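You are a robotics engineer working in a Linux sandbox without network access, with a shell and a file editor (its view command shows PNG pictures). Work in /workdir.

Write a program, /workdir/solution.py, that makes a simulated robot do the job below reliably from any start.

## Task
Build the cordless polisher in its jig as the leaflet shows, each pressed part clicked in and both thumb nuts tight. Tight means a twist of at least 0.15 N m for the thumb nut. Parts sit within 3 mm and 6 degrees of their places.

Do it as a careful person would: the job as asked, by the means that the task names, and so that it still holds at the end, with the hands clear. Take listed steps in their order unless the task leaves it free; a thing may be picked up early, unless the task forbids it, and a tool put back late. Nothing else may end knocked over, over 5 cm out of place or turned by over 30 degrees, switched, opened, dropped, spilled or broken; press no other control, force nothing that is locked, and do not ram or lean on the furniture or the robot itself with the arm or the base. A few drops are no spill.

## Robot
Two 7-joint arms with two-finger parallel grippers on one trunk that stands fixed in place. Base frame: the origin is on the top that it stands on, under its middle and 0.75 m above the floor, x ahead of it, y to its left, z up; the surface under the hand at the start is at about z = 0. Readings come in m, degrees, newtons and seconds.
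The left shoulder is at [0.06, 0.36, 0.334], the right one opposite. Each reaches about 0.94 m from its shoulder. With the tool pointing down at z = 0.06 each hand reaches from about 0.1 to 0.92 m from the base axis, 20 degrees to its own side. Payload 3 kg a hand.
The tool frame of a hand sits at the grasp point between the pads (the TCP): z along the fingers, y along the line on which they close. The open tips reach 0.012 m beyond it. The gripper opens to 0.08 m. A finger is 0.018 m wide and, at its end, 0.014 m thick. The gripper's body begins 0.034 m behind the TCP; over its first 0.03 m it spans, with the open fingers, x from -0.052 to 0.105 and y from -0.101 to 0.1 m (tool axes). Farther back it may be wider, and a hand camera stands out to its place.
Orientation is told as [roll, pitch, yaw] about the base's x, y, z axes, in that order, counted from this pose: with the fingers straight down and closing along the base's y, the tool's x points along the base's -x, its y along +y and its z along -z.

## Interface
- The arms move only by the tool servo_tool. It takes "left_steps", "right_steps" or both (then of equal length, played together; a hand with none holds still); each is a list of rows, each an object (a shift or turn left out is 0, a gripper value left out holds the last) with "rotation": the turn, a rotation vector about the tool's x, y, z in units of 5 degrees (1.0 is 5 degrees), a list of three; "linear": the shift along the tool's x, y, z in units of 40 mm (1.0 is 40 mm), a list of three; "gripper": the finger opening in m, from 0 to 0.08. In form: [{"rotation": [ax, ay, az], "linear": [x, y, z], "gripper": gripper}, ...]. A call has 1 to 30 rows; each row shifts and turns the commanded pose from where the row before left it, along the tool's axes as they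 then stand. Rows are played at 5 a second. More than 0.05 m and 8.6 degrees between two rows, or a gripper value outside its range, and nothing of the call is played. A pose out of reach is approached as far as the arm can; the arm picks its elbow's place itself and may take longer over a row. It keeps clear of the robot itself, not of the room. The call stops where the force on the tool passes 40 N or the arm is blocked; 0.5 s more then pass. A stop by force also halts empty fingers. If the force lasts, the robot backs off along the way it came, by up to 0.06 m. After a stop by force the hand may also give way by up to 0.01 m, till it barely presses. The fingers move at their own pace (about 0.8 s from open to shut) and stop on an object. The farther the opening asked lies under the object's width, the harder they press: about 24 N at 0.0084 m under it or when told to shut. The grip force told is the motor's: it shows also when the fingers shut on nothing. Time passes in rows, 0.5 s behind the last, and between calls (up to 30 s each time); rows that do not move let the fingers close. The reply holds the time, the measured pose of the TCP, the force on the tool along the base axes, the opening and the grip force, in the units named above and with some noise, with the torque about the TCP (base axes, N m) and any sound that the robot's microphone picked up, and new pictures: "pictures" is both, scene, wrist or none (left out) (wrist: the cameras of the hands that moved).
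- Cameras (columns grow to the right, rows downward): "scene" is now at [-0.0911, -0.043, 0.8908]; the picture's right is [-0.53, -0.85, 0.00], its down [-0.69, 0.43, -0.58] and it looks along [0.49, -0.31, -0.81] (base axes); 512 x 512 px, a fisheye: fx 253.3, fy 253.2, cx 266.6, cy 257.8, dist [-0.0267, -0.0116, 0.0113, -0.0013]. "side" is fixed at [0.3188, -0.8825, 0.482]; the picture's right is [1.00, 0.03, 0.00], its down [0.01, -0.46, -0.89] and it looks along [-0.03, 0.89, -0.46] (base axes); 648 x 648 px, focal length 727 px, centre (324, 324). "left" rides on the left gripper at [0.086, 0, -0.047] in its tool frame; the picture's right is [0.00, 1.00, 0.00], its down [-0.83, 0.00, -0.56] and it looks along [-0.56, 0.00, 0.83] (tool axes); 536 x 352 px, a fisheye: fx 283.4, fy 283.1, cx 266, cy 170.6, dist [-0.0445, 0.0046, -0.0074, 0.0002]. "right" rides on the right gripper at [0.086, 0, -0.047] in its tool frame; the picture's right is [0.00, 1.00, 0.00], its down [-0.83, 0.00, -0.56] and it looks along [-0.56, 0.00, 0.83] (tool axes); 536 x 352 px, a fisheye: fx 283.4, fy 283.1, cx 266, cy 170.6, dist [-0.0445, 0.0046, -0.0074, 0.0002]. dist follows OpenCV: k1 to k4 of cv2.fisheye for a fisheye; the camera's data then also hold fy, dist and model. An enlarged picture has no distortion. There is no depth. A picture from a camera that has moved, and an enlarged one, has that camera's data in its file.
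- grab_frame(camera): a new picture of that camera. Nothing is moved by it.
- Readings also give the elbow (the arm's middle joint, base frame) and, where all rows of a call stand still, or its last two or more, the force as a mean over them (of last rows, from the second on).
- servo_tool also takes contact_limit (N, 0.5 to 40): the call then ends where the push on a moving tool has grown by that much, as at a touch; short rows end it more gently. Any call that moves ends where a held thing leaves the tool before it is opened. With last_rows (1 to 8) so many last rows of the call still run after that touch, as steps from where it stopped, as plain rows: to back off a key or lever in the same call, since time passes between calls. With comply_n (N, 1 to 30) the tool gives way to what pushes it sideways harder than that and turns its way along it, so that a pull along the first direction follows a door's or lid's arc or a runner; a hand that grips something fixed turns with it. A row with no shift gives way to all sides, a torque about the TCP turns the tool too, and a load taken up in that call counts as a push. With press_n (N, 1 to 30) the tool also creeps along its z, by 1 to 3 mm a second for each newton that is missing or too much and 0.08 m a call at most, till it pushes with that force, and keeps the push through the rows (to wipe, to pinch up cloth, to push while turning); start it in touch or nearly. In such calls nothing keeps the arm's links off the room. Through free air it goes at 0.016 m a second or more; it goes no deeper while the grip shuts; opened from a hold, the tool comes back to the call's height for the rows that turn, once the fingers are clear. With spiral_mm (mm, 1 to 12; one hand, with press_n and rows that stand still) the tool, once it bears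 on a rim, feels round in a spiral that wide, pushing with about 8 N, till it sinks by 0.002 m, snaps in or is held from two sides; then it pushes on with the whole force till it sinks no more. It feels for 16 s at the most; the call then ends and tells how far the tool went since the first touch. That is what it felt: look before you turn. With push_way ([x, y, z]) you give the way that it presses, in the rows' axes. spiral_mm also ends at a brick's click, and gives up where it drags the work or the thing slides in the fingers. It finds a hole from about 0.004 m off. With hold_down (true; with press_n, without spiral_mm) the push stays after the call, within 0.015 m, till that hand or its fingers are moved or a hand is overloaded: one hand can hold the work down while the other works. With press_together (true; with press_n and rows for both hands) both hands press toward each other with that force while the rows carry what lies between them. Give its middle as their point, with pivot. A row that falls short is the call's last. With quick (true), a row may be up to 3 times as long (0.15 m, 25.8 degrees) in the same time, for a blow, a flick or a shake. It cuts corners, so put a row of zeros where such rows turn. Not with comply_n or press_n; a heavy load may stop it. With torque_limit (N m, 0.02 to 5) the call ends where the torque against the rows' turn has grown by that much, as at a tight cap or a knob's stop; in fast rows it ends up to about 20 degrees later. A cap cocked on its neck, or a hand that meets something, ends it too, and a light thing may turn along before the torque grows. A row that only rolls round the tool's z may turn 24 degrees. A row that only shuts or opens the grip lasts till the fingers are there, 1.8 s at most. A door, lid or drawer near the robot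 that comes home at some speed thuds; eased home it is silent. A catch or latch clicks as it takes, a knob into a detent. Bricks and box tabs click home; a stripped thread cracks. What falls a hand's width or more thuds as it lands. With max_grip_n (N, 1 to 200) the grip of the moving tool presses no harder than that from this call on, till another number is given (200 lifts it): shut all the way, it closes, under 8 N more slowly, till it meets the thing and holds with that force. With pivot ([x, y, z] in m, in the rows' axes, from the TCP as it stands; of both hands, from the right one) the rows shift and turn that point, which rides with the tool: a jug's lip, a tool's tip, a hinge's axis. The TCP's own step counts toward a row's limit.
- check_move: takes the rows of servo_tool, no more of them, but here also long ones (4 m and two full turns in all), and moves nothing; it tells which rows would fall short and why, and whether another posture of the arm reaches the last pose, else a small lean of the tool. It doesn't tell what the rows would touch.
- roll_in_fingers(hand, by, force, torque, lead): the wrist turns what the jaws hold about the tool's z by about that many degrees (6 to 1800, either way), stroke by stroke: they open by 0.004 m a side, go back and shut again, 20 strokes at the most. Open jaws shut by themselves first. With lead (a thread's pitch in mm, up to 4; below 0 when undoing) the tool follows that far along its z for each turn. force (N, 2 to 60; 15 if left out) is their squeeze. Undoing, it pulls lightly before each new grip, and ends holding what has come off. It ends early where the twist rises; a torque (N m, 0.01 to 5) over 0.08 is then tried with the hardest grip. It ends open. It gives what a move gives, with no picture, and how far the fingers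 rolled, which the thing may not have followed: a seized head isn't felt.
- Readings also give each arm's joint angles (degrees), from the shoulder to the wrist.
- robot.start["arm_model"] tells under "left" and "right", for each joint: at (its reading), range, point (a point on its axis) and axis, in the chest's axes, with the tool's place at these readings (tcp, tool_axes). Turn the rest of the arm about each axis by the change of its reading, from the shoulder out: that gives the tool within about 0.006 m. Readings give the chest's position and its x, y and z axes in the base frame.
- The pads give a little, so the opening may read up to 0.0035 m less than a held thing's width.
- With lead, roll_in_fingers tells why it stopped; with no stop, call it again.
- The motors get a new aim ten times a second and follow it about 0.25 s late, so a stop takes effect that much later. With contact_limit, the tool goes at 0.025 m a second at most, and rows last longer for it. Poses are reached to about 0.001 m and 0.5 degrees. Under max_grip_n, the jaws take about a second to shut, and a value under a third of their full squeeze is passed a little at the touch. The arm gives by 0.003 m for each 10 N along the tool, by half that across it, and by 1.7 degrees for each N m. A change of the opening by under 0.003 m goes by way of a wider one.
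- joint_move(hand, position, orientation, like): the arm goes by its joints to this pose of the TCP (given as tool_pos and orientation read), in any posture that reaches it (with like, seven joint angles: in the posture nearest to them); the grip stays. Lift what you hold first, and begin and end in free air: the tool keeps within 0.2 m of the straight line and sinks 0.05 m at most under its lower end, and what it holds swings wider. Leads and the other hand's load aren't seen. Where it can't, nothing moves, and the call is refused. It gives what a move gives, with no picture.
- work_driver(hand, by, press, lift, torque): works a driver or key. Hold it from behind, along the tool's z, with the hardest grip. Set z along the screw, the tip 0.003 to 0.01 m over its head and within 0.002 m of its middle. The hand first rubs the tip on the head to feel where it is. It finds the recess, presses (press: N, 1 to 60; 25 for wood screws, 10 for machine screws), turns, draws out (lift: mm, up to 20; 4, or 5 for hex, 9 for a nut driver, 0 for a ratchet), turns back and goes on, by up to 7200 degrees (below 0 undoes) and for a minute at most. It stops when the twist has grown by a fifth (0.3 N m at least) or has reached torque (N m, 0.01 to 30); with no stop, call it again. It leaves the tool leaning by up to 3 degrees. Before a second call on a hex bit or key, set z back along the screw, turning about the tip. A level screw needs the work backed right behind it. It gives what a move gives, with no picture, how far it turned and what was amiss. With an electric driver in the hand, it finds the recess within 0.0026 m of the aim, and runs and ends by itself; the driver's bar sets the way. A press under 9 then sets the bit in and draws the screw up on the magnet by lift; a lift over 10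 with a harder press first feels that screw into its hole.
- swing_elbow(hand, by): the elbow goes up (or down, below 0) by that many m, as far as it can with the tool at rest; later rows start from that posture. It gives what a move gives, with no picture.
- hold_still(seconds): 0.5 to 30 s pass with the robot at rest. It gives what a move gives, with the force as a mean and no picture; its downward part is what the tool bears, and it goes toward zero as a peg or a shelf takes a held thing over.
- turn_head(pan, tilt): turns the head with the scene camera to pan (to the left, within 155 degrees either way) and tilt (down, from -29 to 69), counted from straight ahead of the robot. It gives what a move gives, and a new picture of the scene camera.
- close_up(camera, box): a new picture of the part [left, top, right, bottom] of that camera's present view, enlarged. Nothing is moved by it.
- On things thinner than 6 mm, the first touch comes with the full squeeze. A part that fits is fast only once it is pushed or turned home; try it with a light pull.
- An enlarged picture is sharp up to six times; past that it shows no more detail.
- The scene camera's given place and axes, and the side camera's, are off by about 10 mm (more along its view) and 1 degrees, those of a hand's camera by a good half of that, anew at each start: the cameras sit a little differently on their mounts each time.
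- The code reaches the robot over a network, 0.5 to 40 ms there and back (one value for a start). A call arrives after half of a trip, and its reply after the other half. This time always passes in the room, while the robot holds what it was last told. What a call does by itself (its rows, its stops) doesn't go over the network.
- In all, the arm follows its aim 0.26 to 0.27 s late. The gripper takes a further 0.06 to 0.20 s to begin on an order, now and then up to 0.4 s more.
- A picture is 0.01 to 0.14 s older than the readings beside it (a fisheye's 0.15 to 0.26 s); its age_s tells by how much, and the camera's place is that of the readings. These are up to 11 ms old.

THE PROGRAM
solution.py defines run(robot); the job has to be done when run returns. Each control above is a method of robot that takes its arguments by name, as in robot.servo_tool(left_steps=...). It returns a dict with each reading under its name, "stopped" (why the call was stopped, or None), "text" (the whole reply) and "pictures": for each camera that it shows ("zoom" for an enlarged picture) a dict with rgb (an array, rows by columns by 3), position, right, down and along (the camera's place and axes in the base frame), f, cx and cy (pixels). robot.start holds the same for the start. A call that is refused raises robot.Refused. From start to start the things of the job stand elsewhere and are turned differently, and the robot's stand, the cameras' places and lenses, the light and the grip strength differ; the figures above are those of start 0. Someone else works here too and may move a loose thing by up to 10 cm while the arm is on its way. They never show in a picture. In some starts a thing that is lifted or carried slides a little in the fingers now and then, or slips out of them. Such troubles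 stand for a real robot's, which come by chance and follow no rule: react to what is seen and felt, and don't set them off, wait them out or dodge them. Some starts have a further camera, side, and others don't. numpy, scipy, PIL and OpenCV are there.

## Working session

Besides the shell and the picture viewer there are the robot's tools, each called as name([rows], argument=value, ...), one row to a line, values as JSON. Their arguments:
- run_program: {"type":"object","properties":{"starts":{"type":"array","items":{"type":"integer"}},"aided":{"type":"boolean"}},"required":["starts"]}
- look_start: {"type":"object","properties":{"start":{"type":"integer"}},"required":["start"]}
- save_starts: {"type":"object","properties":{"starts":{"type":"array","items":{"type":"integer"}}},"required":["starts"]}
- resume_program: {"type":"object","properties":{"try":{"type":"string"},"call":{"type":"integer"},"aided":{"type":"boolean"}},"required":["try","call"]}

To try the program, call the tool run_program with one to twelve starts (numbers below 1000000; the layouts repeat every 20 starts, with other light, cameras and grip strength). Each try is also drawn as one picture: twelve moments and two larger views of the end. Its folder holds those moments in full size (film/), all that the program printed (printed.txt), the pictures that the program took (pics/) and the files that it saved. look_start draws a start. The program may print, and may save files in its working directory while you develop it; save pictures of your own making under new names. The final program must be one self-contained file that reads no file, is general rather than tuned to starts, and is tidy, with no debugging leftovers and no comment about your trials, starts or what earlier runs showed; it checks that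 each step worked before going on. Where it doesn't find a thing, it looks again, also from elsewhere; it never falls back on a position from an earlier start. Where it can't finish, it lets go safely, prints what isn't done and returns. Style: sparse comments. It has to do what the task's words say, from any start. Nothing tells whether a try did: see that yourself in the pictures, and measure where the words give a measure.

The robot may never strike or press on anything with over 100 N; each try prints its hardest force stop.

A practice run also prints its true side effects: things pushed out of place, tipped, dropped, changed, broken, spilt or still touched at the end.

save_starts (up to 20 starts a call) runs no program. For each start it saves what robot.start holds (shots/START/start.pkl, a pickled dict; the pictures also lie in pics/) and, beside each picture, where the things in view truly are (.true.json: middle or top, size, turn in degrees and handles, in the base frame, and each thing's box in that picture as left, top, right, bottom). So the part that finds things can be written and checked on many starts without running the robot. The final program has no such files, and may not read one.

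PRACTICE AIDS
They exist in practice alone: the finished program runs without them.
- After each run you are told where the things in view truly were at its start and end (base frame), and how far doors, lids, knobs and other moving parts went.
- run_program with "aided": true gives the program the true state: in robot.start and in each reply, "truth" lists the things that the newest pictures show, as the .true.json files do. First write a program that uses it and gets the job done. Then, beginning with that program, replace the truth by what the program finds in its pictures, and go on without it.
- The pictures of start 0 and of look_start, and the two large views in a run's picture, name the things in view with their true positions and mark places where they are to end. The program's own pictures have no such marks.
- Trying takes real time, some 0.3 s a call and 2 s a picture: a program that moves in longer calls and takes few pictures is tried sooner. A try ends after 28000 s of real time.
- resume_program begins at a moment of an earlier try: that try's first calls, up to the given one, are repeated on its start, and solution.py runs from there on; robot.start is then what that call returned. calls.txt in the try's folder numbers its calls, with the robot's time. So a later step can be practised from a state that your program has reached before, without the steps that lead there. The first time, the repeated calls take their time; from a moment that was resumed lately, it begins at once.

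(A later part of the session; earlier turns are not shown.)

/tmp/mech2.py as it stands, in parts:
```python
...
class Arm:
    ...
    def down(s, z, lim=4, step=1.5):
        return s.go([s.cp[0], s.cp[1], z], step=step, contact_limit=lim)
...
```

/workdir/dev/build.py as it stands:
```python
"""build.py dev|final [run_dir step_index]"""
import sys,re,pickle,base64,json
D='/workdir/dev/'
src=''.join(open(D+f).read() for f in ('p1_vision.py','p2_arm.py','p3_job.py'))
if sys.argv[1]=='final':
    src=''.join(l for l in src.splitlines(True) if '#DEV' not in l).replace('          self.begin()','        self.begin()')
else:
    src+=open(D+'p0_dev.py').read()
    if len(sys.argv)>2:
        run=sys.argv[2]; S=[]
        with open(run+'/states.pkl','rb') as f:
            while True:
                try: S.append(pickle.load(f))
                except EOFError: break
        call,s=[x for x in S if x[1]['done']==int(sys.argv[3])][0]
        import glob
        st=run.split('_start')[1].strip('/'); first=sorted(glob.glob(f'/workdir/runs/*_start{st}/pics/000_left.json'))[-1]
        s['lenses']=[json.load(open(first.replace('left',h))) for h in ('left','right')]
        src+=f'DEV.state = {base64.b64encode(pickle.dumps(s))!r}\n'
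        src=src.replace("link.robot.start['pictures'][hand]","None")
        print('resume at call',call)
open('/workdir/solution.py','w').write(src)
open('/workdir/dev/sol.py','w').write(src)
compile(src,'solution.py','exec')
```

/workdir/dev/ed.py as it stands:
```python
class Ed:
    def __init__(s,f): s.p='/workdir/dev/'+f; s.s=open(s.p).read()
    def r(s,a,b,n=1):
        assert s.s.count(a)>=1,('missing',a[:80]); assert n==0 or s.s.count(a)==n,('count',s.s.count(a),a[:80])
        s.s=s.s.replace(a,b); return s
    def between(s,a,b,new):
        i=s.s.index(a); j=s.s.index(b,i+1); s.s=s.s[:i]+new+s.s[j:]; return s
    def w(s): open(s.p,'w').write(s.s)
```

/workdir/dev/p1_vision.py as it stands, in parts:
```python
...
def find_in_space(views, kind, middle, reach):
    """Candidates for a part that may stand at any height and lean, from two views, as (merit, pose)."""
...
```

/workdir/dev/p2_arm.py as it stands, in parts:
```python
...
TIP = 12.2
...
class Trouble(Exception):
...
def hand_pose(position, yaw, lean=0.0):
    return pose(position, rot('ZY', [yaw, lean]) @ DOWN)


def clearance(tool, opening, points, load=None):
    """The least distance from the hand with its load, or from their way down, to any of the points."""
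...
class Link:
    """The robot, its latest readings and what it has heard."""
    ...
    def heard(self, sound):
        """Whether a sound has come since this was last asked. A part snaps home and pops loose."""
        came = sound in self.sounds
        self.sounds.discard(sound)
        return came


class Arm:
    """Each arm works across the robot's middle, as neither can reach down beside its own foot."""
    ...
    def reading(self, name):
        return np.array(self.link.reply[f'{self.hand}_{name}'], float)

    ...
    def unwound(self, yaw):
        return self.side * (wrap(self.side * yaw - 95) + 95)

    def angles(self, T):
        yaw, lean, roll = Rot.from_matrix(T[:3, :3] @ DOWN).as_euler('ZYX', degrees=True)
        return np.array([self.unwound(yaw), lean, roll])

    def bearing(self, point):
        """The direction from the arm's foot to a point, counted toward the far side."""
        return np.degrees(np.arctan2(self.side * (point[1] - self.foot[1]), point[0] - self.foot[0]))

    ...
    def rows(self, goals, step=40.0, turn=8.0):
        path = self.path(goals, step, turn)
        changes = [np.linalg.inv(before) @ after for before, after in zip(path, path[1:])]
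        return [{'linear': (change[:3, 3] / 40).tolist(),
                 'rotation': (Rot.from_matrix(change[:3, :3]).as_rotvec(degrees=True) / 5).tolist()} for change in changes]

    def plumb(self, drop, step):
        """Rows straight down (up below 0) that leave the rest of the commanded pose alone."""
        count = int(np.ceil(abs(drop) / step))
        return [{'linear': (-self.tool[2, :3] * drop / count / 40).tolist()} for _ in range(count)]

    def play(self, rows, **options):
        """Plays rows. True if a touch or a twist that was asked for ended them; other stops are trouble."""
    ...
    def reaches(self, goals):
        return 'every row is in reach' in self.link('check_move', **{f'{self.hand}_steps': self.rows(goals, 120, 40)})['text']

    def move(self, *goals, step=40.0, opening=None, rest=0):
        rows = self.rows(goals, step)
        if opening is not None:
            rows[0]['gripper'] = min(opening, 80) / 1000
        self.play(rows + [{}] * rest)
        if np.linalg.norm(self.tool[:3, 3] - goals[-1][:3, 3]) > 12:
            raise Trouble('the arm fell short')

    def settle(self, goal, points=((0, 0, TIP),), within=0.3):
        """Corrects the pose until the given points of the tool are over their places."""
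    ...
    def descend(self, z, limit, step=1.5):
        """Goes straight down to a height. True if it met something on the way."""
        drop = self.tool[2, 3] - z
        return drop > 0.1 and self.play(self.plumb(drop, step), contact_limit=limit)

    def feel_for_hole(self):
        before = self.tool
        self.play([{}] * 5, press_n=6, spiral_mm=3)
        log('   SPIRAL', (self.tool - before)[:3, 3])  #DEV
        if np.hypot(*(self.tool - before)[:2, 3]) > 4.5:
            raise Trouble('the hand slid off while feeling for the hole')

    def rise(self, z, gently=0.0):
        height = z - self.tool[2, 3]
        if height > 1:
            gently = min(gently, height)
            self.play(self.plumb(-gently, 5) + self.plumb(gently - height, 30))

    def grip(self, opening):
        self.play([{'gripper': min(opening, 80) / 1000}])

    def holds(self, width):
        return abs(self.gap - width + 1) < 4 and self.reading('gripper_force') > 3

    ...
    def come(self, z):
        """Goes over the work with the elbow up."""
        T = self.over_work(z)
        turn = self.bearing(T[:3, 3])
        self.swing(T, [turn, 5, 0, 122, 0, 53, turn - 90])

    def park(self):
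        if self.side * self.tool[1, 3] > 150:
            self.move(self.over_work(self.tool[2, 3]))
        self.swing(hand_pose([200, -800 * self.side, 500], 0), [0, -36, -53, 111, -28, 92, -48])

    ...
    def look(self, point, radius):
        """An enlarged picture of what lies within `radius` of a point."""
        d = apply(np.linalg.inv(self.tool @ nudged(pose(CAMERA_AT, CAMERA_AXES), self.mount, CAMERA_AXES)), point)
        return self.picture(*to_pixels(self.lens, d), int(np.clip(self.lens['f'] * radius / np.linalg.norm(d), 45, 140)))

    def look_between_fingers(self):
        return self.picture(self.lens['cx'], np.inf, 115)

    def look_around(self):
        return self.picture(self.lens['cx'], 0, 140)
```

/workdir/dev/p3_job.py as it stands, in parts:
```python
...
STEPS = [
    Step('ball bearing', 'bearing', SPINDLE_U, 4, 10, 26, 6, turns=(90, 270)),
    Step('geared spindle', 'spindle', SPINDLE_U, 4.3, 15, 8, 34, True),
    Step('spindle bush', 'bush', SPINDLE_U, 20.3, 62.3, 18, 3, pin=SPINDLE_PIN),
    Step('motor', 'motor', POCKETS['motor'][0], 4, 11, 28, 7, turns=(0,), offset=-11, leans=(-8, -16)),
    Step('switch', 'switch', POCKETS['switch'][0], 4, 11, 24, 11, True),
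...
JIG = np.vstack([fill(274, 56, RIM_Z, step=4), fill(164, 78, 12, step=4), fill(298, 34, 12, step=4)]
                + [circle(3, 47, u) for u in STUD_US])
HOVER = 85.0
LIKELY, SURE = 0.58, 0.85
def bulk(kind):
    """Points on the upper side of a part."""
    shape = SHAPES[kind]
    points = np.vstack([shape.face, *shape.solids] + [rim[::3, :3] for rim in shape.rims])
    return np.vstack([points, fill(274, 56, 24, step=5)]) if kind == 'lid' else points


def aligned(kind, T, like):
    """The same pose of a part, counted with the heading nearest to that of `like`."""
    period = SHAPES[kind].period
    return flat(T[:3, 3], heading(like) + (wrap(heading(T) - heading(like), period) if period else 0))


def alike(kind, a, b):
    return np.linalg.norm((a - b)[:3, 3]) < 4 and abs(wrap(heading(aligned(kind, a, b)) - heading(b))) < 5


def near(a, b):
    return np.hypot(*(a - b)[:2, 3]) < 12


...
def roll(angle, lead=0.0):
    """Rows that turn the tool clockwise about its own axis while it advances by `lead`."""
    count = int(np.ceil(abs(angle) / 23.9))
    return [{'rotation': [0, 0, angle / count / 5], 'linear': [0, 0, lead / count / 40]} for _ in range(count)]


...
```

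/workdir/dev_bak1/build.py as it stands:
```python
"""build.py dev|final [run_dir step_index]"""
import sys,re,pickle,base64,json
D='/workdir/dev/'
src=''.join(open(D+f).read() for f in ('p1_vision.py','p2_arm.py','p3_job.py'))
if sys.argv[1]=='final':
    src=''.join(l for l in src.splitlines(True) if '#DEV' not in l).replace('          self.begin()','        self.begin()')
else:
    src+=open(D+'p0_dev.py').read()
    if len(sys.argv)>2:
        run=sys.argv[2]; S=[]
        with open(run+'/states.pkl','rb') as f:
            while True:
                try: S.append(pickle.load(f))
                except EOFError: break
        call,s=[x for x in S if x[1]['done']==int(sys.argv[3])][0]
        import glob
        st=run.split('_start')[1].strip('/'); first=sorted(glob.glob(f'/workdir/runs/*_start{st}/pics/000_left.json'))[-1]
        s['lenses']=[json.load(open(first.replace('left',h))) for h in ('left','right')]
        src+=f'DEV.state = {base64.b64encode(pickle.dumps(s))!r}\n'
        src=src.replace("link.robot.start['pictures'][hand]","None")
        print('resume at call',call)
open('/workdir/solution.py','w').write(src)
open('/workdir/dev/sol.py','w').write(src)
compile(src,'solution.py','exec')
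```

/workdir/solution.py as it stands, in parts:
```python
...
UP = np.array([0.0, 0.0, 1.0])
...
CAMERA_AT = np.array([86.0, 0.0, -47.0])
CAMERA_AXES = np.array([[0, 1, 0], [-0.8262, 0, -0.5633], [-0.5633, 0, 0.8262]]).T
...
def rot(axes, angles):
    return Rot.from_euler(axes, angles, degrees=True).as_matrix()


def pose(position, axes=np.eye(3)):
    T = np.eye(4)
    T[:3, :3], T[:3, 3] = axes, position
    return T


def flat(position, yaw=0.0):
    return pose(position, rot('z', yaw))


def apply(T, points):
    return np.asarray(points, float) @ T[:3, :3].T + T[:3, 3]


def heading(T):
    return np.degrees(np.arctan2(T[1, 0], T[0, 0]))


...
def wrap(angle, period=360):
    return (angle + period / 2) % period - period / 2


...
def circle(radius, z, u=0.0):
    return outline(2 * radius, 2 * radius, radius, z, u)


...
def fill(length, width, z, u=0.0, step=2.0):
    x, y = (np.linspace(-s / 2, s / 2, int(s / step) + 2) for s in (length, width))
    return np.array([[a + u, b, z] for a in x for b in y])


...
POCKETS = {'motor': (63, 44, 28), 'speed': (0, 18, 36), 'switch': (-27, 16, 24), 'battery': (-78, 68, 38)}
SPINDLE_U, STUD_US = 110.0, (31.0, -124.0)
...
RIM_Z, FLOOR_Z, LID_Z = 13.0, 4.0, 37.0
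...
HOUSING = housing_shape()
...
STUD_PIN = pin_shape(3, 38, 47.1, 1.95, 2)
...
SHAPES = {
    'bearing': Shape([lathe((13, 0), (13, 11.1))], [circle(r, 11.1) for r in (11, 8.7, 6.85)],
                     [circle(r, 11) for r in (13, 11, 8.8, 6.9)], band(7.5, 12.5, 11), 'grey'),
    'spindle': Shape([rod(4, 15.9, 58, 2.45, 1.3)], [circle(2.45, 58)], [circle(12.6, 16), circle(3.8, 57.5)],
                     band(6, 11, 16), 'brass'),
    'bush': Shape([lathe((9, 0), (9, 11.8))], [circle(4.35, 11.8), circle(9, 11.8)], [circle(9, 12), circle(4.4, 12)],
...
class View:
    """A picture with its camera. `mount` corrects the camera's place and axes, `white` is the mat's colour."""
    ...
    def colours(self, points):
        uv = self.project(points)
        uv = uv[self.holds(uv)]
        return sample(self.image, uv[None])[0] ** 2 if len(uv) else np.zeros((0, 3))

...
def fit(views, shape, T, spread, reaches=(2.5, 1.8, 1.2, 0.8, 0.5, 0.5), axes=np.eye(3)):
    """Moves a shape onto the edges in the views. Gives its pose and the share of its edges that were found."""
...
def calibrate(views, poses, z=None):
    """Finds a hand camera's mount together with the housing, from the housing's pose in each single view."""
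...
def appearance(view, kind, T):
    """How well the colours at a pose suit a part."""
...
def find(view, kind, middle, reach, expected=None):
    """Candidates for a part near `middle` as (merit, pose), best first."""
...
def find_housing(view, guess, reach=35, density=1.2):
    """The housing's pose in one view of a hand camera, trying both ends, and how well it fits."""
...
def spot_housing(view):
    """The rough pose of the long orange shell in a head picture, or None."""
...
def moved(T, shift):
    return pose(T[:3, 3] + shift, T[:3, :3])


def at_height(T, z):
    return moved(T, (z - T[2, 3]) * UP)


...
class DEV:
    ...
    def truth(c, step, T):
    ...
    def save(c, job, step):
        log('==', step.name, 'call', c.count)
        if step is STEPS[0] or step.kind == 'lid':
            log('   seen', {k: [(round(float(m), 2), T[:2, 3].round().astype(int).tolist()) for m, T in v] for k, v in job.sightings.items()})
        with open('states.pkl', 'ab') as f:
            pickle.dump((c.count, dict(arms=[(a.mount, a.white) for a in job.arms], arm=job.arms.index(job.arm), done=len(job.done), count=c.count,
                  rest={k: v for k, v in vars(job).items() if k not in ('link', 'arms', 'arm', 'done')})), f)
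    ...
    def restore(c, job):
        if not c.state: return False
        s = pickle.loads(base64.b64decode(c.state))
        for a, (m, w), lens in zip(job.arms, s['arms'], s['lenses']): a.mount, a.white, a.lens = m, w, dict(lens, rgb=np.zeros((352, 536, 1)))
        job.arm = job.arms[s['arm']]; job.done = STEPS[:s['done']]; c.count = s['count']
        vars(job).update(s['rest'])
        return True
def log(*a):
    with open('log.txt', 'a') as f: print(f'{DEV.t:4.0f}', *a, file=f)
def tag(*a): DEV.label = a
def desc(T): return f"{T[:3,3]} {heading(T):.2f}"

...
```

```bash
cd /workdir; cat > /tmp/e2.py <<'E'
import sys; sys.path.insert(0,'/workdir/dev')
from ed import Ed
e=Ed('p3_job.py')
e.between('JIG = np.vstack','HOVER = ','''JIG = np.vstack([HOUSING.lines[:, :3], fill(264, 46, FLOOR_Z, step=5)] + [circle(3, 47, u) for u in STUD_US]
                + [fill(164, 10, 12, step=4) + [0, v, 0] for v in (-34, 34)]
                + [fill(11, 34, 12, u, 4) for u in (-143.5, 143.5)])
''')
e.between('class Job:','def roll(angle','''def levelled(step, T):
    """The upright pose that has the gripped stretch of a leaning part in the same place."""
    waist = (step.tip + 3) * UP
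    return flat(apply(T, waist) - waist, heading(T))


class Missed(Trouble):
    pass


class Lost(Trouble):
    pass


class Job:
    def __init__(self, robot):
        self.link = Link(robot)
        self.arms = [Arm(self.link, hand) for hand in ('left', 'right')]
        self.arm = self.housing = None
        self.sightings = {kind: [] for kind in SHAPES}
        self.homes = {}       # where the parts lay at first
        self.fixtures = []
        self.done = []
        self.held = None      # pose of the part in the hand
        self.lost = None      # where the part in work is to be looked for
        self.stuck = None     # a step whose part could not be pressed home
        self.setbacks = 0

    @property
    def mat(self):
        return self.housing[2, 3]

    def seat(self, step):
        return self.housing @ flat([step.u, 0, step.seat])

    # -------------------------------------------------------- getting about

    def use(self, arm):
        if arm is not self.arm:
            if self.arm:
                self.arm.rise(300)
                self.arm.park()
            self.arm = arm
            arm.come(330)
        elif abs(arm.reading('joint angles')[[2, 4]]).max() > 25 and self.held is None:
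            arm.rise(160)
            arm.come(200)

    def arms_for(self, place):
        return sorted(self.arms, key=lambda arm: -np.linalg.norm(place[:2] - arm.foot) - 150 * (arm is self.arm))

    def safe_height(self):
        tallest = max([62] + [step.seat + step.height for step in self.done])
        below = TIP if self.held is None else max(TIP, np.linalg.norm(self.held[:3, 3]))
        return (6 if self.housing is None else self.mat) + tallest + 12 + below

    def way_to(self, goal):
        z, here = self.safe_height(), self.arm.tool
        way = [at_height(here, z)] * int(here[2, 3] < z - 3) + [at_height(goal, z)] * int(goal[2, 3] < z - 3)
        return way + [goal]

    def obstacles(self, but=None):
        points = [apply(self.housing, JIG)] + [apply(holder, circle(12, 10)) for holder in self.fixtures]
        points += [apply(self.seat(step), bulk(step.kind)) for step in self.done]
        points += [apply(T, bulk(kind)) for kind in SHAPES for T in self.wanted(kind) if but is None or not near(T, but)]
        return np.vstack(points)

    def carry(self, step, goal):
        """Takes the held part to a pose of the hand, well clear of what lies on the way and beyond the mat."""
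        arm, load = self.arm, apply(self.held, np.vstack([bulk(step.kind), np.zeros(3)]))
        beyond = apply(self.housing, fill(1200, 120, 95, step=12) + [0, -165 * np.sign(self.housing[1, 0]), 0])
        points = np.vstack([self.obstacles(), beyond])
        path, heights = arm.path([at_height(goal, arm.tool[2, 3])], 20), []
        for T in path:
            about = points[np.hypot(*(points - T[:3, 3])[:, :2].T) < 170]
            z = self.mat + 16 + load[:, 2].max()
            while z < 250 and clearance(at_height(T, z), step.width, about, load) < 9:
                z += 3
            heights.append(z)
        heights[0], heights[-1] = max(heights[0], arm.tool[2, 3] + 12), max(heights[-1], goal[2, 3])
        way = [at_height(T, max(heights[max(i - 1, 0):i + 2])) for i, T in enumerate(path)]
        log('   carry', np.array([T[2, 3] for T in way]).round().astype(int).tolist())  #DEV
        arm.rise(way[0][2, 3], gently=15)
        arm.move(*way[1:], goal, step=24, rest=1)

    # -------------------------------------------------------- finding things

    def begin(self):
        for arm in self.arms:
            arm.rise(420)
        self.arms[1].park()
        guess = self.first_glance()
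        for arm in self.arms:
            self.use(arm)
            self.measure_housing(guess if self.housing is None else self.housing)
            for u in (70, 190, 300):
                for kind, merit, T in self.survey(u, 0, [kind for kind in SHAPES if not self.sure_of(kind)]):
                    self.remember(kind, merit, T)
        self.homes = {kind: self.wanted(kind) for kind in SHAPES}

    def first_glance(self):
        for pan, tilt in ((0, 67), (-30, 60), (30, 60), (0, 50)):
            guess = spot_housing(View(self.link('turn_head', pan=pan, tilt=tilt)['pictures']['scene']))
            if guess is not None:
                return guess
        raise Trouble('the lower shell was not found')

    def outward(self, housing):
        """The housing's middle, with x along it toward this arm's side."""
        return housing @ flat([0, 0, 0], 0 if housing[1, 0] * self.arm.side > 0 else 180)

    def view_of(self, target, radius, yaw, lean=0):
        """Takes the hand's camera to face a place. Gives its picture, or None if the arm does not get there."""
        axes = hand_pose(target, yaw, lean)[:3, :3]
        way = self.way_to(pose(target - axes @ (CAMERA_AT + 185 * CAMERA_AXES[:, 2]), axes))
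        if not self.arm.reaches(way):
            return None
        self.arm.move(*way, opening=80, rest=2)
        return self.arm.look(target, radius)

    def measure_housing(self, guess):
        arm, views, poses = self.arm, [], []
        stations = [(60, -90, 0), (-60, 0, -22), (60, 0, 15), (-60, 90, 0)]
        for u, turn, lean in stations + [(0, turn + 20, lean) for _, turn, lean in stations]:
            line = self.outward(guess)
            tag('cal')  #DEV
            view = self.view_of(apply(line, [u, 0, 12]), 78, heading(line) + turn * arm.side, lean)
            T, support = find_housing(view, guess) if view else (None, 0)
            if support < 0.4:
                continue
            log('cal view', desc(T), round(support, 2))  #DEV
            views.append((view, support))
            poses.append(T)
            guess = T
            if len(views) >= 4:
                arm.mount, housing, supports = calibrate([v for v, _ in views], poses, None if self.housing is None else self.mat)
                log('CAL', arm.hand, arm.mount, desc(housing), np.array(supports))  #DEV
                kept = [together / alone for together, (_, alone) in zip(supports, views)]
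                if min(kept) > 0.8:
                    break
                del views[np.argmin(kept)], poses[np.argmin(kept)]
        else:
            raise Trouble(f'the {arm.hand} camera could not measure the lower shell')
        views = [view for view, _ in views]
        if self.housing is None:
            arm.mount, housing, _ = calibrate(views, poses, self.feel_mat(housing))
            log('CAL', arm.hand, arm.mount, desc(housing), np.array(_))  #DEV
        self.housing = housing
        beside = np.vstack([fill(200, 6, 0, step=4) + [0, v, 0] for v in (-50, 50)])
        arm.white = np.median(np.vstack([view.colours(apply(housing, beside)) for view in views]), 0)

    def feel_mat(self, housing):
        """The mat's height, from a touch on the floor of the battery pocket."""
        arm, floor = self.arm, apply(housing, [POCKETS['battery'][0], 0, FLOOR_Z + TIP])
        goal = hand_pose(floor + 8 * UP, heading(self.outward(housing)))
        arm.move(*self.way_to(goal), step=25, opening=0)
        touched = arm.descend(floor[2] - 4, 4, 1)
        off = arm.tool[2, 3] - floor[2]
        log('   floor', touched, '%.2f' % (housing[2, 3] + off), arm.reading('force'))  #DEV
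        arm.rise(self.safe_height())
        arm.grip(80)
        return housing[2, 3] + off * (touched and abs(off) < 2.5)

    def measure_studs(self):
        """Sets the housing's pose by its two studs."""
        found = []
        for u in STUD_US:
            foot = self.housing @ flat([u, 0, 0])
            goal = hand_pose(foot[:3, 3] + (45 + HOVER) * UP, heading(self.outward(self.housing)))
            self.arm.move(*self.way_to(goal), rest=2)
            found.append(self.find_pin(STUD_PIN, foot, 42))
        if all(T is not None for T in found):
            first, second = (T[:3, 3] for T in found)
            way = (first - second) / np.linalg.norm(first - second)
            self.housing = flat((first + second - sum(STUD_US) * way) / 2, np.degrees(np.arctan2(way[1], way[0])))
            log('   studs', desc(self.housing), '%.1f' % np.linalg.norm(first - second))  #DEV

    def find_pin(self, shape, foot, height):
        tag('pin', height, foot)  #DEV
        T, support = fit([self.arm.look(foot[:3, 3] + height * UP, 25)], shape, foot, [2, 2, 0, 0, 0, 0])
        log('   pin', round(support, 2), (T - foot)[:2, 3], T[:2, 3])  #DEV
        return T if support > 0.55 else None

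    def survey(self, u, v, kinds):
        """Looks out along the mat from a place given against the housing. Gives (kind, merit, pose) of what it sees."""
        line = self.outward(self.housing)
        way = self.way_to(hand_pose(apply(line, [u, v, 185]), heading(line)))
        if not kinds or not self.arm.reaches(way):
            return []
        self.arm.move(*way, opening=80, rest=2)
        tag('survey')  #DEV
        view = self.arm.look_around()
        origin = view.camera[:3, 3]
        middle = np.r_[origin[:2] + line[:2, 0] * 0.55 * origin[2], self.mat]
        return [(kind, merit, T) for kind in kinds for merit, T in find(view, kind, middle, 0.7 * origin[2])]

    def taken(self, kind, merit, T):
        """Whether a spot is known to hold something else."""
        others = [self.seat(step) for step in self.done if abs(self.seat(step)[2, 3] - T[2, 3]) < 8 and step.kind != 'lid']
        others += [other for known in self.sightings.values() for better, other in known if better >= merit]
        return any(near(T, other) for other in others + self.fixtures * (kind != 'spindle'))

    def remember(self, kind, merit, T):
        """Each spot is taken for the part that it looks most like."""
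        if merit >= LIKELY and not self.taken(kind, merit, T):
            self.forget(T)
            self.sightings[kind] = sorted(self.sightings[kind] + [(merit, T)], key=lambda known: -known[0])

    def forget(self, T):
        for known in self.sightings.values():
            known[:] = [(merit, other) for merit, other in known if not near(T, other)]

    def sure_of(self, kind):
        return sum(merit > SURE for merit, _ in self.sightings[kind]) >= sum(step.kind == kind for step in STEPS)

    def wanted(self, kind):
        return [T for _, T in self.sightings[kind][:sum(s.kind == kind and s not in self.done for s in STEPS)]]

    def hunt(self, step, place, reach):
        """Looks at a place from two sides for a part that may stand anyhow. True if it is there."""
        self.use(self.arms_for(place)[0])
        arm, views, target = self.arm, [], np.r_[place[:2], self.mat + 18]
        tag('hunt', step.kind, target)  #DEV
        for twist in (10, 100, 55, 145, -35):
            if len(views) < 2:
                view = self.view_of(target, reach + 15 + 60 * (step.kind == 'lid'), arm.side * (arm.bearing(place) + twist))
                views += [view] if view else []
        for merit, T in find_in_space(views, step.kind, target - 10 * UP, reach):
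            log('   hunt', round(merit, 2), desc(T), 'tilt %.1f' % tilt(T), DEV.truth(step, T))  #DEV
            if merit >= LIKELY - 0.08 and not self.taken(step.kind, merit, T):
                if tilt(T) < 4:
                    T = flat(T[:3, 3], heading(T))
                if tilt(T) < 4 and abs(T[2, 3] - self.mat) < 1.5:
                    T = fit(views, SHAPES[step.kind], at_height(T, self.mat), [2, 2, 0, 0, 0, 2 * bool(SHAPES[step.kind].period)])[0]
                self.remember(step.kind, 1.0, T)
                return True
        return False

    def search(self, step):
        """Looks for a part around where it was last, and then all over."""
        place, self.lost = self.lost, None
        if place is not None and self.hunt(step, place, 55):
            return
        place = self.seat(step)[:3, 3] if place is None else place
        for arm in self.arms_for(place):
            self.use(arm)
            stations = [(u, v * arm.side) for u in (50, 180, 300, 400) for v in (0, 75, -60)]
            line = self.outward(self.housing)
            for u, v in sorted(stations, key=lambda s: np.linalg.norm(apply(line, [s[0] + 20, 2 * s[1], 0]) - place)):
                self.use(arm)
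                seen = [T for kind, merit, T in self.survey(u, v, [step.kind]) if merit > 0.45 and not self.taken(kind, merit, T)]
                if seen and self.hunt(step, seen[0][:3, 3], 20):
                    return
        raise Lost(f'the {step.name} was not found')

    def locate(self, step):
        if self.lost is not None or not self.sightings[step.kind]:
            self.search(step)
        return min(self.wanted(step.kind), key=lambda T: np.linalg.norm((T - self.seat(step))[:2, 3]))

    def look_at(self, step, T):
        radius = min(np.hypot(*bulk(step.kind)[:, :2].T).max(), 60)
        return self.arm.look(T[:3, 3] + step.height / 2 * UP, radius + step.height / 3 + 12)

    def inspect(self, step, T):
        """A close look at a loose part. Gives its pose, or None if it is not where it was seen before."""
        tag('inspect', step.kind, T)  #DEV
        found = find(self.look_at(step, T), step.kind, T[:3, 3], 8, T)
        log('   inspect', [(round(float(m), 2), desc(T), DEV.truth(step, T)) for m, T in found[:1]], np.array([m for m, T in found[1:3]]))  #DEV
        found = [seen for merit, seen in found if merit > max(LIKELY - 0.08, found[0][0] - 0.1) and alike(step.kind, seen, T)]
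        return aligned(step.kind, found[0], T) if found else None

    # -------------------------------------------------------- picking up

    def placing_turn(self, step):
        arm, along = self.arm, heading(self.housing)
        if step.kind == 'nut':
            return self.stroke_start(step) - along
        return min(step.turns, key=lambda turn: abs(arm.side * arm.unwound(along + turn) - 120))

    def grasp(self, step, T, yaw, lean, lift=0):
        height = step.tip + lift + TIP * np.cos(np.radians(lean)) + 9 * abs(np.sin(np.radians(lean)))
        return hand_pose(apply(levelled(step, T), [step.offset, 0, height]), yaw, lean)

    def plan(self, step, T):
        """The best grasp that is free and in reach, as (yaw, lean, lift, opening), or None."""
        arm, points, options = self.arm, self.obstacles(T), []
        points = points[np.hypot(*(points - T[:3, 3])[:, :2].T) < 125]
        shape = SHAPES[step.kind]
        yaws = heading(T) + self.placing_turn(step) + np.arange(0, 360, shape.period) if shape.period else np.arange(0, 360, 15)
        lifts = [0] + [lift for lift in (2, 4, 6) if step.tip + lift < min(step.height, shape.face[0, 2]) - 2.4]
        for yaw, lean, lift, spare in product(yaws, step.leans, lifts, (14, 8)):
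            tool = self.grasp(step, T, yaw, lean, lift)
            cant = abs(tool[:3, 1] @ T[:3, 2])
            opening = step.width + spare + 12 * cant
            room = clearance(tool, opening, points)
            twist = arm.side * arm.unwound(yaw) - arm.bearing(T[:3, 3])
            outreach = apply(tool, [[105, 0, -40], [0, 101, -40], [0, -101, -40]])[:, 0].max() - self.housing[0, 3]
            if room > 0.8 and -105 < twist < 195:
                cost = max(0, 7 - room) + abs(lean) / 4 + abs(twist - 50) / 50 + (14 - spare) / 3 + max(0, outreach - 110) / 20
                options.append((cost + 25 * cant + (lift and 10 + lift), yaw, lean, lift, opening))
        for margin in (3, 0):
            tried = set()
            for _, yaw, lean, lift, opening in sorted(options):
                if (yaw, lean) not in tried and len(tried) < 30:
                    tried.add((yaw, lean))
                    tool = self.grasp(step, T, yaw, lean, lift)
                    about = [moved(tool, margin * np.array(d)) for d in ((-1, 1, -0.5), (-1, -1, -0.5))]
                    if arm.reaches(self.way_to(moved(tool, HOVER * UP)) + [tool] + about):
                        log('   plan', round(arm.unwound(yaw), 1), lean, lift, round(opening, 1), 'margin', margin, 'tried', len(tried), 'room %.1f' % clearance(tool, opening, points))  #DEV
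                        return yaw, lean, lift, opening
        return None

    def approach(self, step):
        """Brings the open fingers over the part. Gives the part's pose, the grasp and by how much it is a shallow one."""
        for _ in range(4):
            T = self.locate(step)
            self.lost = T[:3, 3]
            for arm in self.arms_for(T[:3, 3]):
                self.use(arm)
                choice = self.plan(step, T)
                if choice:
                    break
            self.forget(T)
            if not choice:
                raise Lost(f'no way was found to take the {step.name}')
            yaw, lean, lift, opening = choice
            arm.move(*self.way_to(moved(self.grasp(step, T, yaw, lean), HOVER * UP)), opening=opening, rest=2)
            seen = T if tilt(T) > 4 else self.inspect(step, T)
            if seen is not None:
                tool = self.grasp(step, seen, yaw + heading(seen) - heading(T), lean, lift)
                above = moved(tool, (min(step.height - step.tip, 14) + 4 + step.width / 2 * np.sin(np.radians(tilt(T)))) * UP)
                arm.move(above, step=25)
                arm.settle(above, within=0.6)
                return seen, tool, lift
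        raise Lost(f'the {step.name} was never where it had been seen')

    def pick(self, step):
        T, tool, lift = self.approach(step)
        arm = self.arm
        if arm.descend(tool[2, 3], 5, 4) and arm.tool[2, 3] > tool[2, 3] + 2:
            raise Trouble(f'the fingers met something on their way to the {step.name}')
        arm.grip(0)
        log('   grip', (arm.tool - tool)[:3, 3], 'gap %.1f' % arm.gap, arm.reading('gripper_force'))  #DEV
        if not arm.holds(step.width):
            raise Trouble(f'the fingers did not close on the {step.name}')
        upright = flat(levelled(step, T)[:3, 3], arm.angles(arm.tool)[0] - self.placing_turn(step))
        self.held, self.lost = np.linalg.inv(arm.tool) @ upright, None
        self.held[1, 3] = 0
        if step.kind == 'spindle' and not self.fixtures:
            self.fixtures.append(T)
        if lift or tilt(T) > 4:
            raise Trouble(f'the {step.name} has to be set down and taken afresh')

    def set_down(self, step):
        """Puts the held part on a place that it or another part has left."""
        arm, points = self.arm, self.obstacles()
        radius = min(np.hypot(*bulk(step.kind)[:, :2].T).max(), 30)
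        for home in sum(self.homes.values(), self.homes[step.kind]):
            free = np.hypot(*(points - home[:3, 3])[:, :2].T).min() > radius + 2 or step.kind == 'spindle'
            choice = free and self.plan(step, home)
            if choice:
                goal = self.grasp(step, home, *choice[:2])
                goal = moved(goal, home[:3, 3] - (goal @ self.held)[:3, 3])
                self.carry(step, moved(goal, 20 * UP))
                arm.settle(moved(goal, 20 * UP))
                arm.descend(goal[2, 3] - 8, 4, 3)
                return

    # -------------------------------------------------------- putting in

    def check_hold(self, step, trust=0.5):
        """Makes sure that the part is still between the fingers, and follows it if it has slid."""
        if not self.arm.holds(step.width):
            raise Trouble(f'the {step.name} is no longer held properly')
        tag('hold', step.kind, self.held)  #DEV
        view, shape = self.arm.look_between_fingers(), SHAPES[step.kind]

        def seen(drop, pitch, give):
            guess = view.tool @ pose([0, 0, drop], rot('y', pitch)) @ self.held
            T, support = fit([view], shape, guess, [2, 0.3, 2, 0, give, 0.5 * bool(shape.period)], axes=view.tool[:3, :3])
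            return support, np.linalg.inv(view.tool) @ T
        support, held = seen(0, 0, 0)
        log('   hold', round(support, 2), (held - self.held)[:3, 3], DEV.truth(step, view.tool @ self.held))  #DEV
        if support < 0.7:
            slid = max((seen(drop, pitch, 3) for drop in (0, 3, 6, 9) for pitch in (0, -12, 12)), key=lambda s: s[0])
            log('   hold alt', round(slid[0], 2), (slid[1] - self.held)[:3, 3], '%.1f' % tilt(slid[1] @ np.linalg.inv(self.held)))  #DEV
            if slid[0] > support + 0.25:
                support, held = slid
        shift = (held - self.held)[:3, 3] * [1, 0, 1]
        if self.setbacks < 2 and step.kind != 'spindle' and (support < 0.45 or tilt(held @ np.linalg.inv(self.held)) > 4):
            raise Trouble(f'the {step.name} has turned in the fingers')
        if support > 0.45 and np.linalg.norm(shift) > 1:
            self.held = moved(self.held, shift * (1 if shift[2] > 1.5 else trust))

    def aim(self, step):
        """Looks where exactly the part has to go."""
        arm, seat = self.arm, self.seat(step)
        if step.kind == 'lid':
            self.measure_studs()
            return self.seat(step)
        over = self.grasp(step, seat, heading(seat) + self.placing_turn(step), 0)
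        arm.move(*self.way_to(at_height(over, self.mat + step.entry + HOVER + step.tip)), rest=2,
                 opening=60 if self.held is None else None)
        if step.pin:
            T = self.find_pin(step.pin, at_height(seat, self.mat), step.entry - 5)
            return seat if T is None else at_height(T, seat[2, 3])
        tag('seat', step.kind, self.housing)  #DEV
        T, support = fit([arm.look(seat[:3, 3], 55)], HOUSING, self.housing, [1, 1, 0, 0, 0, 0.1], (1.5, 1.2, 0.8, 0.5, 0.5))
        log('   housing', round(support, 2), desc(T))  #DEV
        if support > 0.22:
            self.housing = T
        return self.seat(step)

    def insert(self, step, seat, trust=0.5):
        """Puts the held part in as far as the fingers can take it. Gives how high it then stands over its seat."""
        arm = self.arm

        def hand_at(height, shift=(0, 0)):
            return seat @ flat([*shift, height - step.seat]) @ np.linalg.inv(self.held)

        def lower(to, limit, step=1.5):
            return arm.descend(hand_at(to)[2, 3], limit, step)

        def height():
            return arm.tool[2, 3] - hand_at(0)[2, 3]
        self.carry(step, hand_at(step.entry + 13))
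        self.check_hold(step, trust)
        self.link.heard('snap')
        lowest = max(step.seat - 2.5, RIM_Z + 0.8 - step.tip)
        ends = apply(self.held, [[u, 0, 0] for u in ((110, -124) if step.kind == 'lid' else (0,))])
        # A part that is held off its middle would turn in the fingers if it were dragged round.
        for shift in ((0, 0), (-1, 0), (1, 0), (0, 0.9), (0, -0.9)) if step.offset else ((0, 0),):
            arm.rise(hand_at(step.entry + 4)[2, 3])
            arm.move(hand_at(step.entry + 4, shift), step=10)
            arm.settle(hand_at(step.entry + 4, shift), ends)
            blocked = lower(max(step.entry - 4, lowest), 4) and height() > step.entry - 1.5
            log('   entry %.1f' % (height() - step.entry), blocked, arm.reading('force'))  #DEV
            if not blocked:
                break
        if blocked and not step.offset:
            arm.feel_for_hole()
        if blocked and height() > step.entry - 1.8:
            raise Missed(f'the {step.name} did not go in')
        for tries_left in () if step.kind == 'nut' else (2, 1, 0):
            lower(max(step.seat + 4, lowest), 6, 3)
            lower(lowest, 8)
            log('   seat %.1f' % (height() - step.seat), arm.reading('force'), (arm.tool - hand_at(0))[:2, 3])  #DEV
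            if height() < step.seat + 5:
                break
            if not tries_left or step.offset:
                raise Missed(f'the {step.name} stuck on its way in')
            arm.feel_for_hole()
        if step.clicks and 'snap' not in self.link.sounds:
            lower(lowest, 16)
            log('   seat harder %.1f' % (height() - step.seat), arm.reading('force'))  #DEV
        return height() - step.seat

    def release(self, step):
        self.held = None
        self.arm.grip(step.width + 9)
        self.arm.rise(self.mat + step.seat + step.height + TIP + 12, gently=10)

    def tamp(self, step, limits=(8, 14, 22)):
        """Presses a part home with the fingertips. Gives how high it then stands over its seat."""
        arm, top = self.arm, apply(self.seat(step), [70 * (step.kind == 'lid'), 0, step.height + TIP])
        opening = 11 if step.kind in ('bush', 'ring') else 0
        along = heading(self.housing)
        goal = hand_pose(top + 12 * UP, along + 90 * round((arm.angles(arm.tool)[0] - along) / 90))
        if near(arm.tool, goal) and arm.tool[2, 3] < goal[2, 3] + 10:
            arm.move(goal, opening=opening, rest=3)
        else:
            arm.move(*self.way_to(goal), opening=opening)
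        arm.settle(goal, within=0.8)
        for limit in limits:
            arm.descend(top[2] - 6, limit)
            proud = arm.tool[2, 3] - top[2]
            log('   tamp', step.kind, limit, '%.1f' % proud, arm.reading('force'))  #DEV
            if proud < 0.8:
                break
        arm.rise(goal[2, 3])
        return proud

    def looks_placed(self, step):
        arm, seat = self.arm, self.seat(step)
        goal = moved(arm.tool, seat[:3, 3] + (step.height + HOVER) * UP - arm.tool[:3, 3])
        arm.move(*self.way_to(goal), opening=60, rest=2)
        tag('placed', step.kind, seat)  #DEV
        view, shape = self.look_at(step, seat), SHAPES[step.kind]
        T, support = fit([view], shape, seat, [1, 1, 0, 0, 0, 0.5 * bool(shape.period)])
        log('   placed', round(support, 2), (T - seat)[:2, 3], '%.2f' % wrap(heading(T) - heading(seat)), 'app %.2f' % appearance(view, step.kind, T), DEV.truth(step, seat))  #DEV
        return support * appearance(view, step.kind, T) > 0.5 and np.linalg.norm((T - seat)[:3, 3]) < 2.8

    # -------------------------------------------------------- thumb nuts

    def stroke_start(self, step):
        arm = self.arm
        return arm.side * arm.bearing(self.seat(step)[:3, 3]) + (190 if arm.side > 0 else 100)

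    def regrip(self, step, stud, yaw, tip, opening):
        """Lets go of the nut, turns back clear of the stems beside it and takes hold again."""
        arm = self.arm
        back = yaw - arm.angles(arm.tool)[0]
        arm.play([{'gripper': (step.width + 6.5) / 1000}, {}] + arm.plumb(arm.tool[2, 3] - self.mat - 62, 10) + roll(-back))
        goal = hand_pose(np.r_[stud, self.mat + tip + TIP], yaw)
        arm.play(arm.rows([goal]) + [{}, {'gripper': opening / 1000}])

    def screw(self, step, stud):
        """Runs down and tightens the nut that the fingers hold on its stud."""
        arm, start = self.arm, self.stroke_start(step)
        self.held = None
        arm.play([{}] * 4, press_n=4, comply_n=2)
        for torque in (0.22, 0.22, 0.18):
            for stroke in range(10):
                if stroke:
                    self.regrip(step, stud, start, 42, step.width - 5)
                stopped = arm.play(roll(280, 0.8 if stroke else 1.2), torque_limit=0.1)
                log('   stroke', stroke, stopped, arm.tool[:3, 3], round(arm.angles(arm.tool)[0]), 'gap %.1f' % arm.gap, arm.reading('gripper_force'))  #DEV
                if not arm.holds(step.width):
                    raise Trouble(f'the {step.name} is not between the fingers')
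                if stopped:
                    break
            self.regrip(step, stud, heading(self.outward(self.housing)) + 30, 39.5, 0)
            reply = self.link('roll_in_fingers', hand=arm.hand, by=120, force=24, torque=torque, lead=1.0)
            log('   roll', [l for l in reply['text'].splitlines() if 'rolled' in l or 'stopped' in l])  #DEV
            if 'rose to the torque' in reply['text']:
                return
            self.regrip(step, stud, start, 42, step.width - 5)
        raise Trouble(f'the {step.name} did not get tight')

    def take_on_stud(self, step, T):
        goal = hand_pose(T[:3, 3] + (step.tip + 2 + TIP) * UP, self.stroke_start(step))
        self.arm.move(*self.way_to(moved(goal, 15 * UP)), opening=step.width + 7)
        self.arm.settle(moved(goal, 15 * UP))
        self.arm.descend(goal[2, 3], 5, 4)
        self.arm.grip(step.width - 5)

    # -------------------------------------------------------- the steps

    def secure(self, always=False):
        """Presses every stack of clicked parts again for as long as one of them is heard to pop loose."""
        stacks = [[step for step in self.done if step.u == u and step.clicks] for u in (SPINDLE_U, 0, -27)]
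        for _ in range(4):
            if not self.link.heard('pop') and not always:
                return
            always = False
            for stack in filter(None, stacks):
                if self.tamp(stack[-1], (10, 20)) > 2.5:
                    raise Trouble(f'the {stack[-1].name} stands too high')
        raise Trouble('a pressed part keeps coming loose')

    def on_seat(self, step, T):
        seat = self.seat(step)
        turned = abs(wrap(heading(aligned(step.kind, T, seat)) - heading(seat)))
        return np.hypot(*(T - seat)[:2, 3]) < 3 and tilt(T) < 10 and turned < 4 and T[2, 3] < self.mat + step.entry - 0.5

    def build(self, step):
        T = self.locate(step)
        self.use(self.arms_for(T[:3, 3])[0])
        if self.on_seat(step, T) and (step is not self.stuck or step.kind == 'nut'):
            self.forget(T)
            seat, proud = T, np.inf
            if step.kind == 'nut':
                self.take_on_stud(step, T)
        else:
            seat = self.aim(step)
            self.pick(step)
            try:
                proud = self.insert(step, seat)
            except Missed:
                log('   MISSED')  #DEV
                self.arm.rise(self.safe_height(), gently=30)
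                seat = self.aim(step)
                proud = self.insert(step, seat, trust=1)
        self.lost = seat[:3, 3]
        if step.kind == 'nut':
            self.screw(step, seat[:2, 3])
            proud = 0
        if proud < np.inf:
            self.release(step)
        if proud > 1.2 or step.clicks and 'snap' not in self.link.sounds or not self.looks_placed(step):
            if abs(self.tamp(step)) > 2:
                self.stuck = step
                raise Trouble(f'the {step.name} is not in its place')
        self.lost = None
        self.done.append(step)

    def recover(self, step):
        """Frees the hand; a part that it still holds is set down. Notes where the part is to be looked for."""
        arm = self.arm
        if self.held is not None:
            try:
                if arm.gap > 3 and arm.reading('gripper_force') > 3 and not self.link.heard('left the tool'):
                    self.set_down(step)
            except Trouble as trouble:
                print(f'{step.name}: {trouble}')
            self.held, self.lost = None, (arm.tool @ self.held)[:3, 3]
        self.link.heard('left the tool')
        arm.grip(max(arm.gap + 6, step.width + 9))
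        arm.rise(self.safe_height(), gently=20)

    def run(self):
        if not DEV.restore(self):  #DEV
          self.begin()
        for step in STEPS:
            if step in self.done: continue  #DEV
            DEV.save(self, step)  #DEV
            self.setbacks = 0
            while step not in self.done:
                try:
                    self.build(step)
                except Trouble as trouble:
                    print(f'{step.name}: {trouble}')
                    log('TROUBLE', trouble)  #DEV
                    self.recover(step)
                    self.setbacks += 4 if isinstance(trouble, Lost) else 1
                    if self.setbacks > 7:
                        raise
            self.secure(always=step is STEPS[-1])


''')
e.w()
e=Ed('p2_arm.py')
e.r('''        for line in reply['text'].splitlines():
            if line.startswith('heard'):
                self.sounds.update(sound for sound in ('snap', 'pop') if sound in line)
''','''        for line in reply['text'].splitlines():
            if line.startswith('heard'):
                self.sounds.update(sound for sound in ('snap', 'pop') if sound in line)
        if 'left the tool' in (reply['stopped'] or ''):
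            self.sounds.add('left the tool')
''')
e.w()
E
python /tmp/e2.py; python dev/build.py dev; python -m pyflakes solution.py 2>/dev/null | head
```

```text
(no output)
```

```bash
cd /workdir; cat > /tmp/e3.py <<'E'
import sys; sys.path.insert(0,'/workdir/dev')
from ed import Ed
e=Ed('p3_job.py')
e.r("[0, -165 * np.sign","[0, -172 * np.sign")
e.r("        heights[0], heights[-1] = max(heights[0], arm.tool[2, 3] + 12), max(heights[-1], goal[2, 3])\n","        heights[-1] = max(heights[-1], goal[2, 3])\n")
e.r('''        self.homes = {kind: self.wanted(kind) for kind in SHAPES}
''','''        self.homes = {kind: self.wanted(kind) for kind in SHAPES}
        for kind, known in self.sightings.items():
            del known[len(self.homes[kind]):]
''')
e.r('''        for _ in range(4):
            T = self.locate(step)
            self.lost''','''        for first in (True, False):
            T = self.locate(step)
            self.lost''')
e.r('''            seen = T if tilt(T) > 4 else self.inspect(step, T)
            if seen is not None:
                tool = self.grasp(step, seen, yaw + heading(seen) - heading(T), lean, lift)
                above = moved(tool, (min(step.height - step.tip, 14) + 4 + step.width / 2 * np.sin(np.radians(tilt(T)))) * UP)
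                arm.move(above, step=25)
                arm.settle(above, within=0.6)
                return seen, tool, lift
        raise Lost(f'the {step.name} was never where it had been seen')
''','''            seen = T if tilt(T) > 4 else self.inspect(step, T)
            if seen is not None or not first:
                break
        seen = T if seen is None else seen
        tool = self.grasp(step, seen, yaw + heading(seen) - heading(T), lean, lift)
        above = moved(tool, (min(step.height - step.tip, 14) + 4 + step.width / 2 * np.sin(np.radians(tilt(T)))) * UP)
        arm.move(above, step=25)
        arm.settle(above, within=0.6)
        return seen, tool, lift
''')
e.r('''        if step.kind == 'spindle' and not self.fixtures:
            self.fixtures.append(T)
''','''        if not self.setbacks:
            self.homes[step.kind].insert(0, T)
            self.fixtures += [T] * (step.kind == 'spindle')
''')
e.r('''                arm.descend(goal[2, 3] - 8, 4, 3)
''','''                arm.descend(goal[2, 3] - 8, 4, 3)
                if step.kind == 'spindle' and arm.tool[2, 3] > goal[2, 3] + 4:
                    arm.feel_for_hole()
''')
e.r('''        arm.grip(max(arm.gap + 6, step.width + 9))
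        arm.rise''','''        if arm.gap > 2:
            arm.grip(max(arm.gap + 6, step.width + 9))
        arm.rise''')
e.r("self.link.sounds","self.link.events",0).r("self.link.heard(","self.link.noticed(",0)
e.r('''    except Trouble as trouble:
        print('Stopped:', trouble)
''','''    except Exception as trouble:
        log(__import__('traceback').format_exc())  #DEV
        print('Stopped:', trouble)
''')
e.w()
e=Ed('p2_arm.py')
e.r("self.sounds","self.events",0)
e.between("    def heard(","class Arm",'''    def noticed(self, event):
        """Whether this has happened since it was last asked. A part snaps home and pops loose."""
        came = event in self.events
        self.events.discard(event)
        return came


''')
e.w()
E
python /tmp/e3.py; python dev/build.py dev; grep -h "stroke" runs/022_start10/log.txt | head -5
```

```text
 445    stroke 0 False [272.3   1.1  63.1] -239 gap 17.8 34.3
 454    stroke 1 False [272.1  -0.2  59.8] -240 gap 17.9 14.6
 462    stroke 2 False [271.8   1.2  59.8] -240 gap 17.7 14.3
 470    stroke 3 False [272.    1.9  59.2] -240 gap 18.0 17.4
 479    stroke 4 False [271.3   1.5  59.1] -240 gap 18.0 14.7
```

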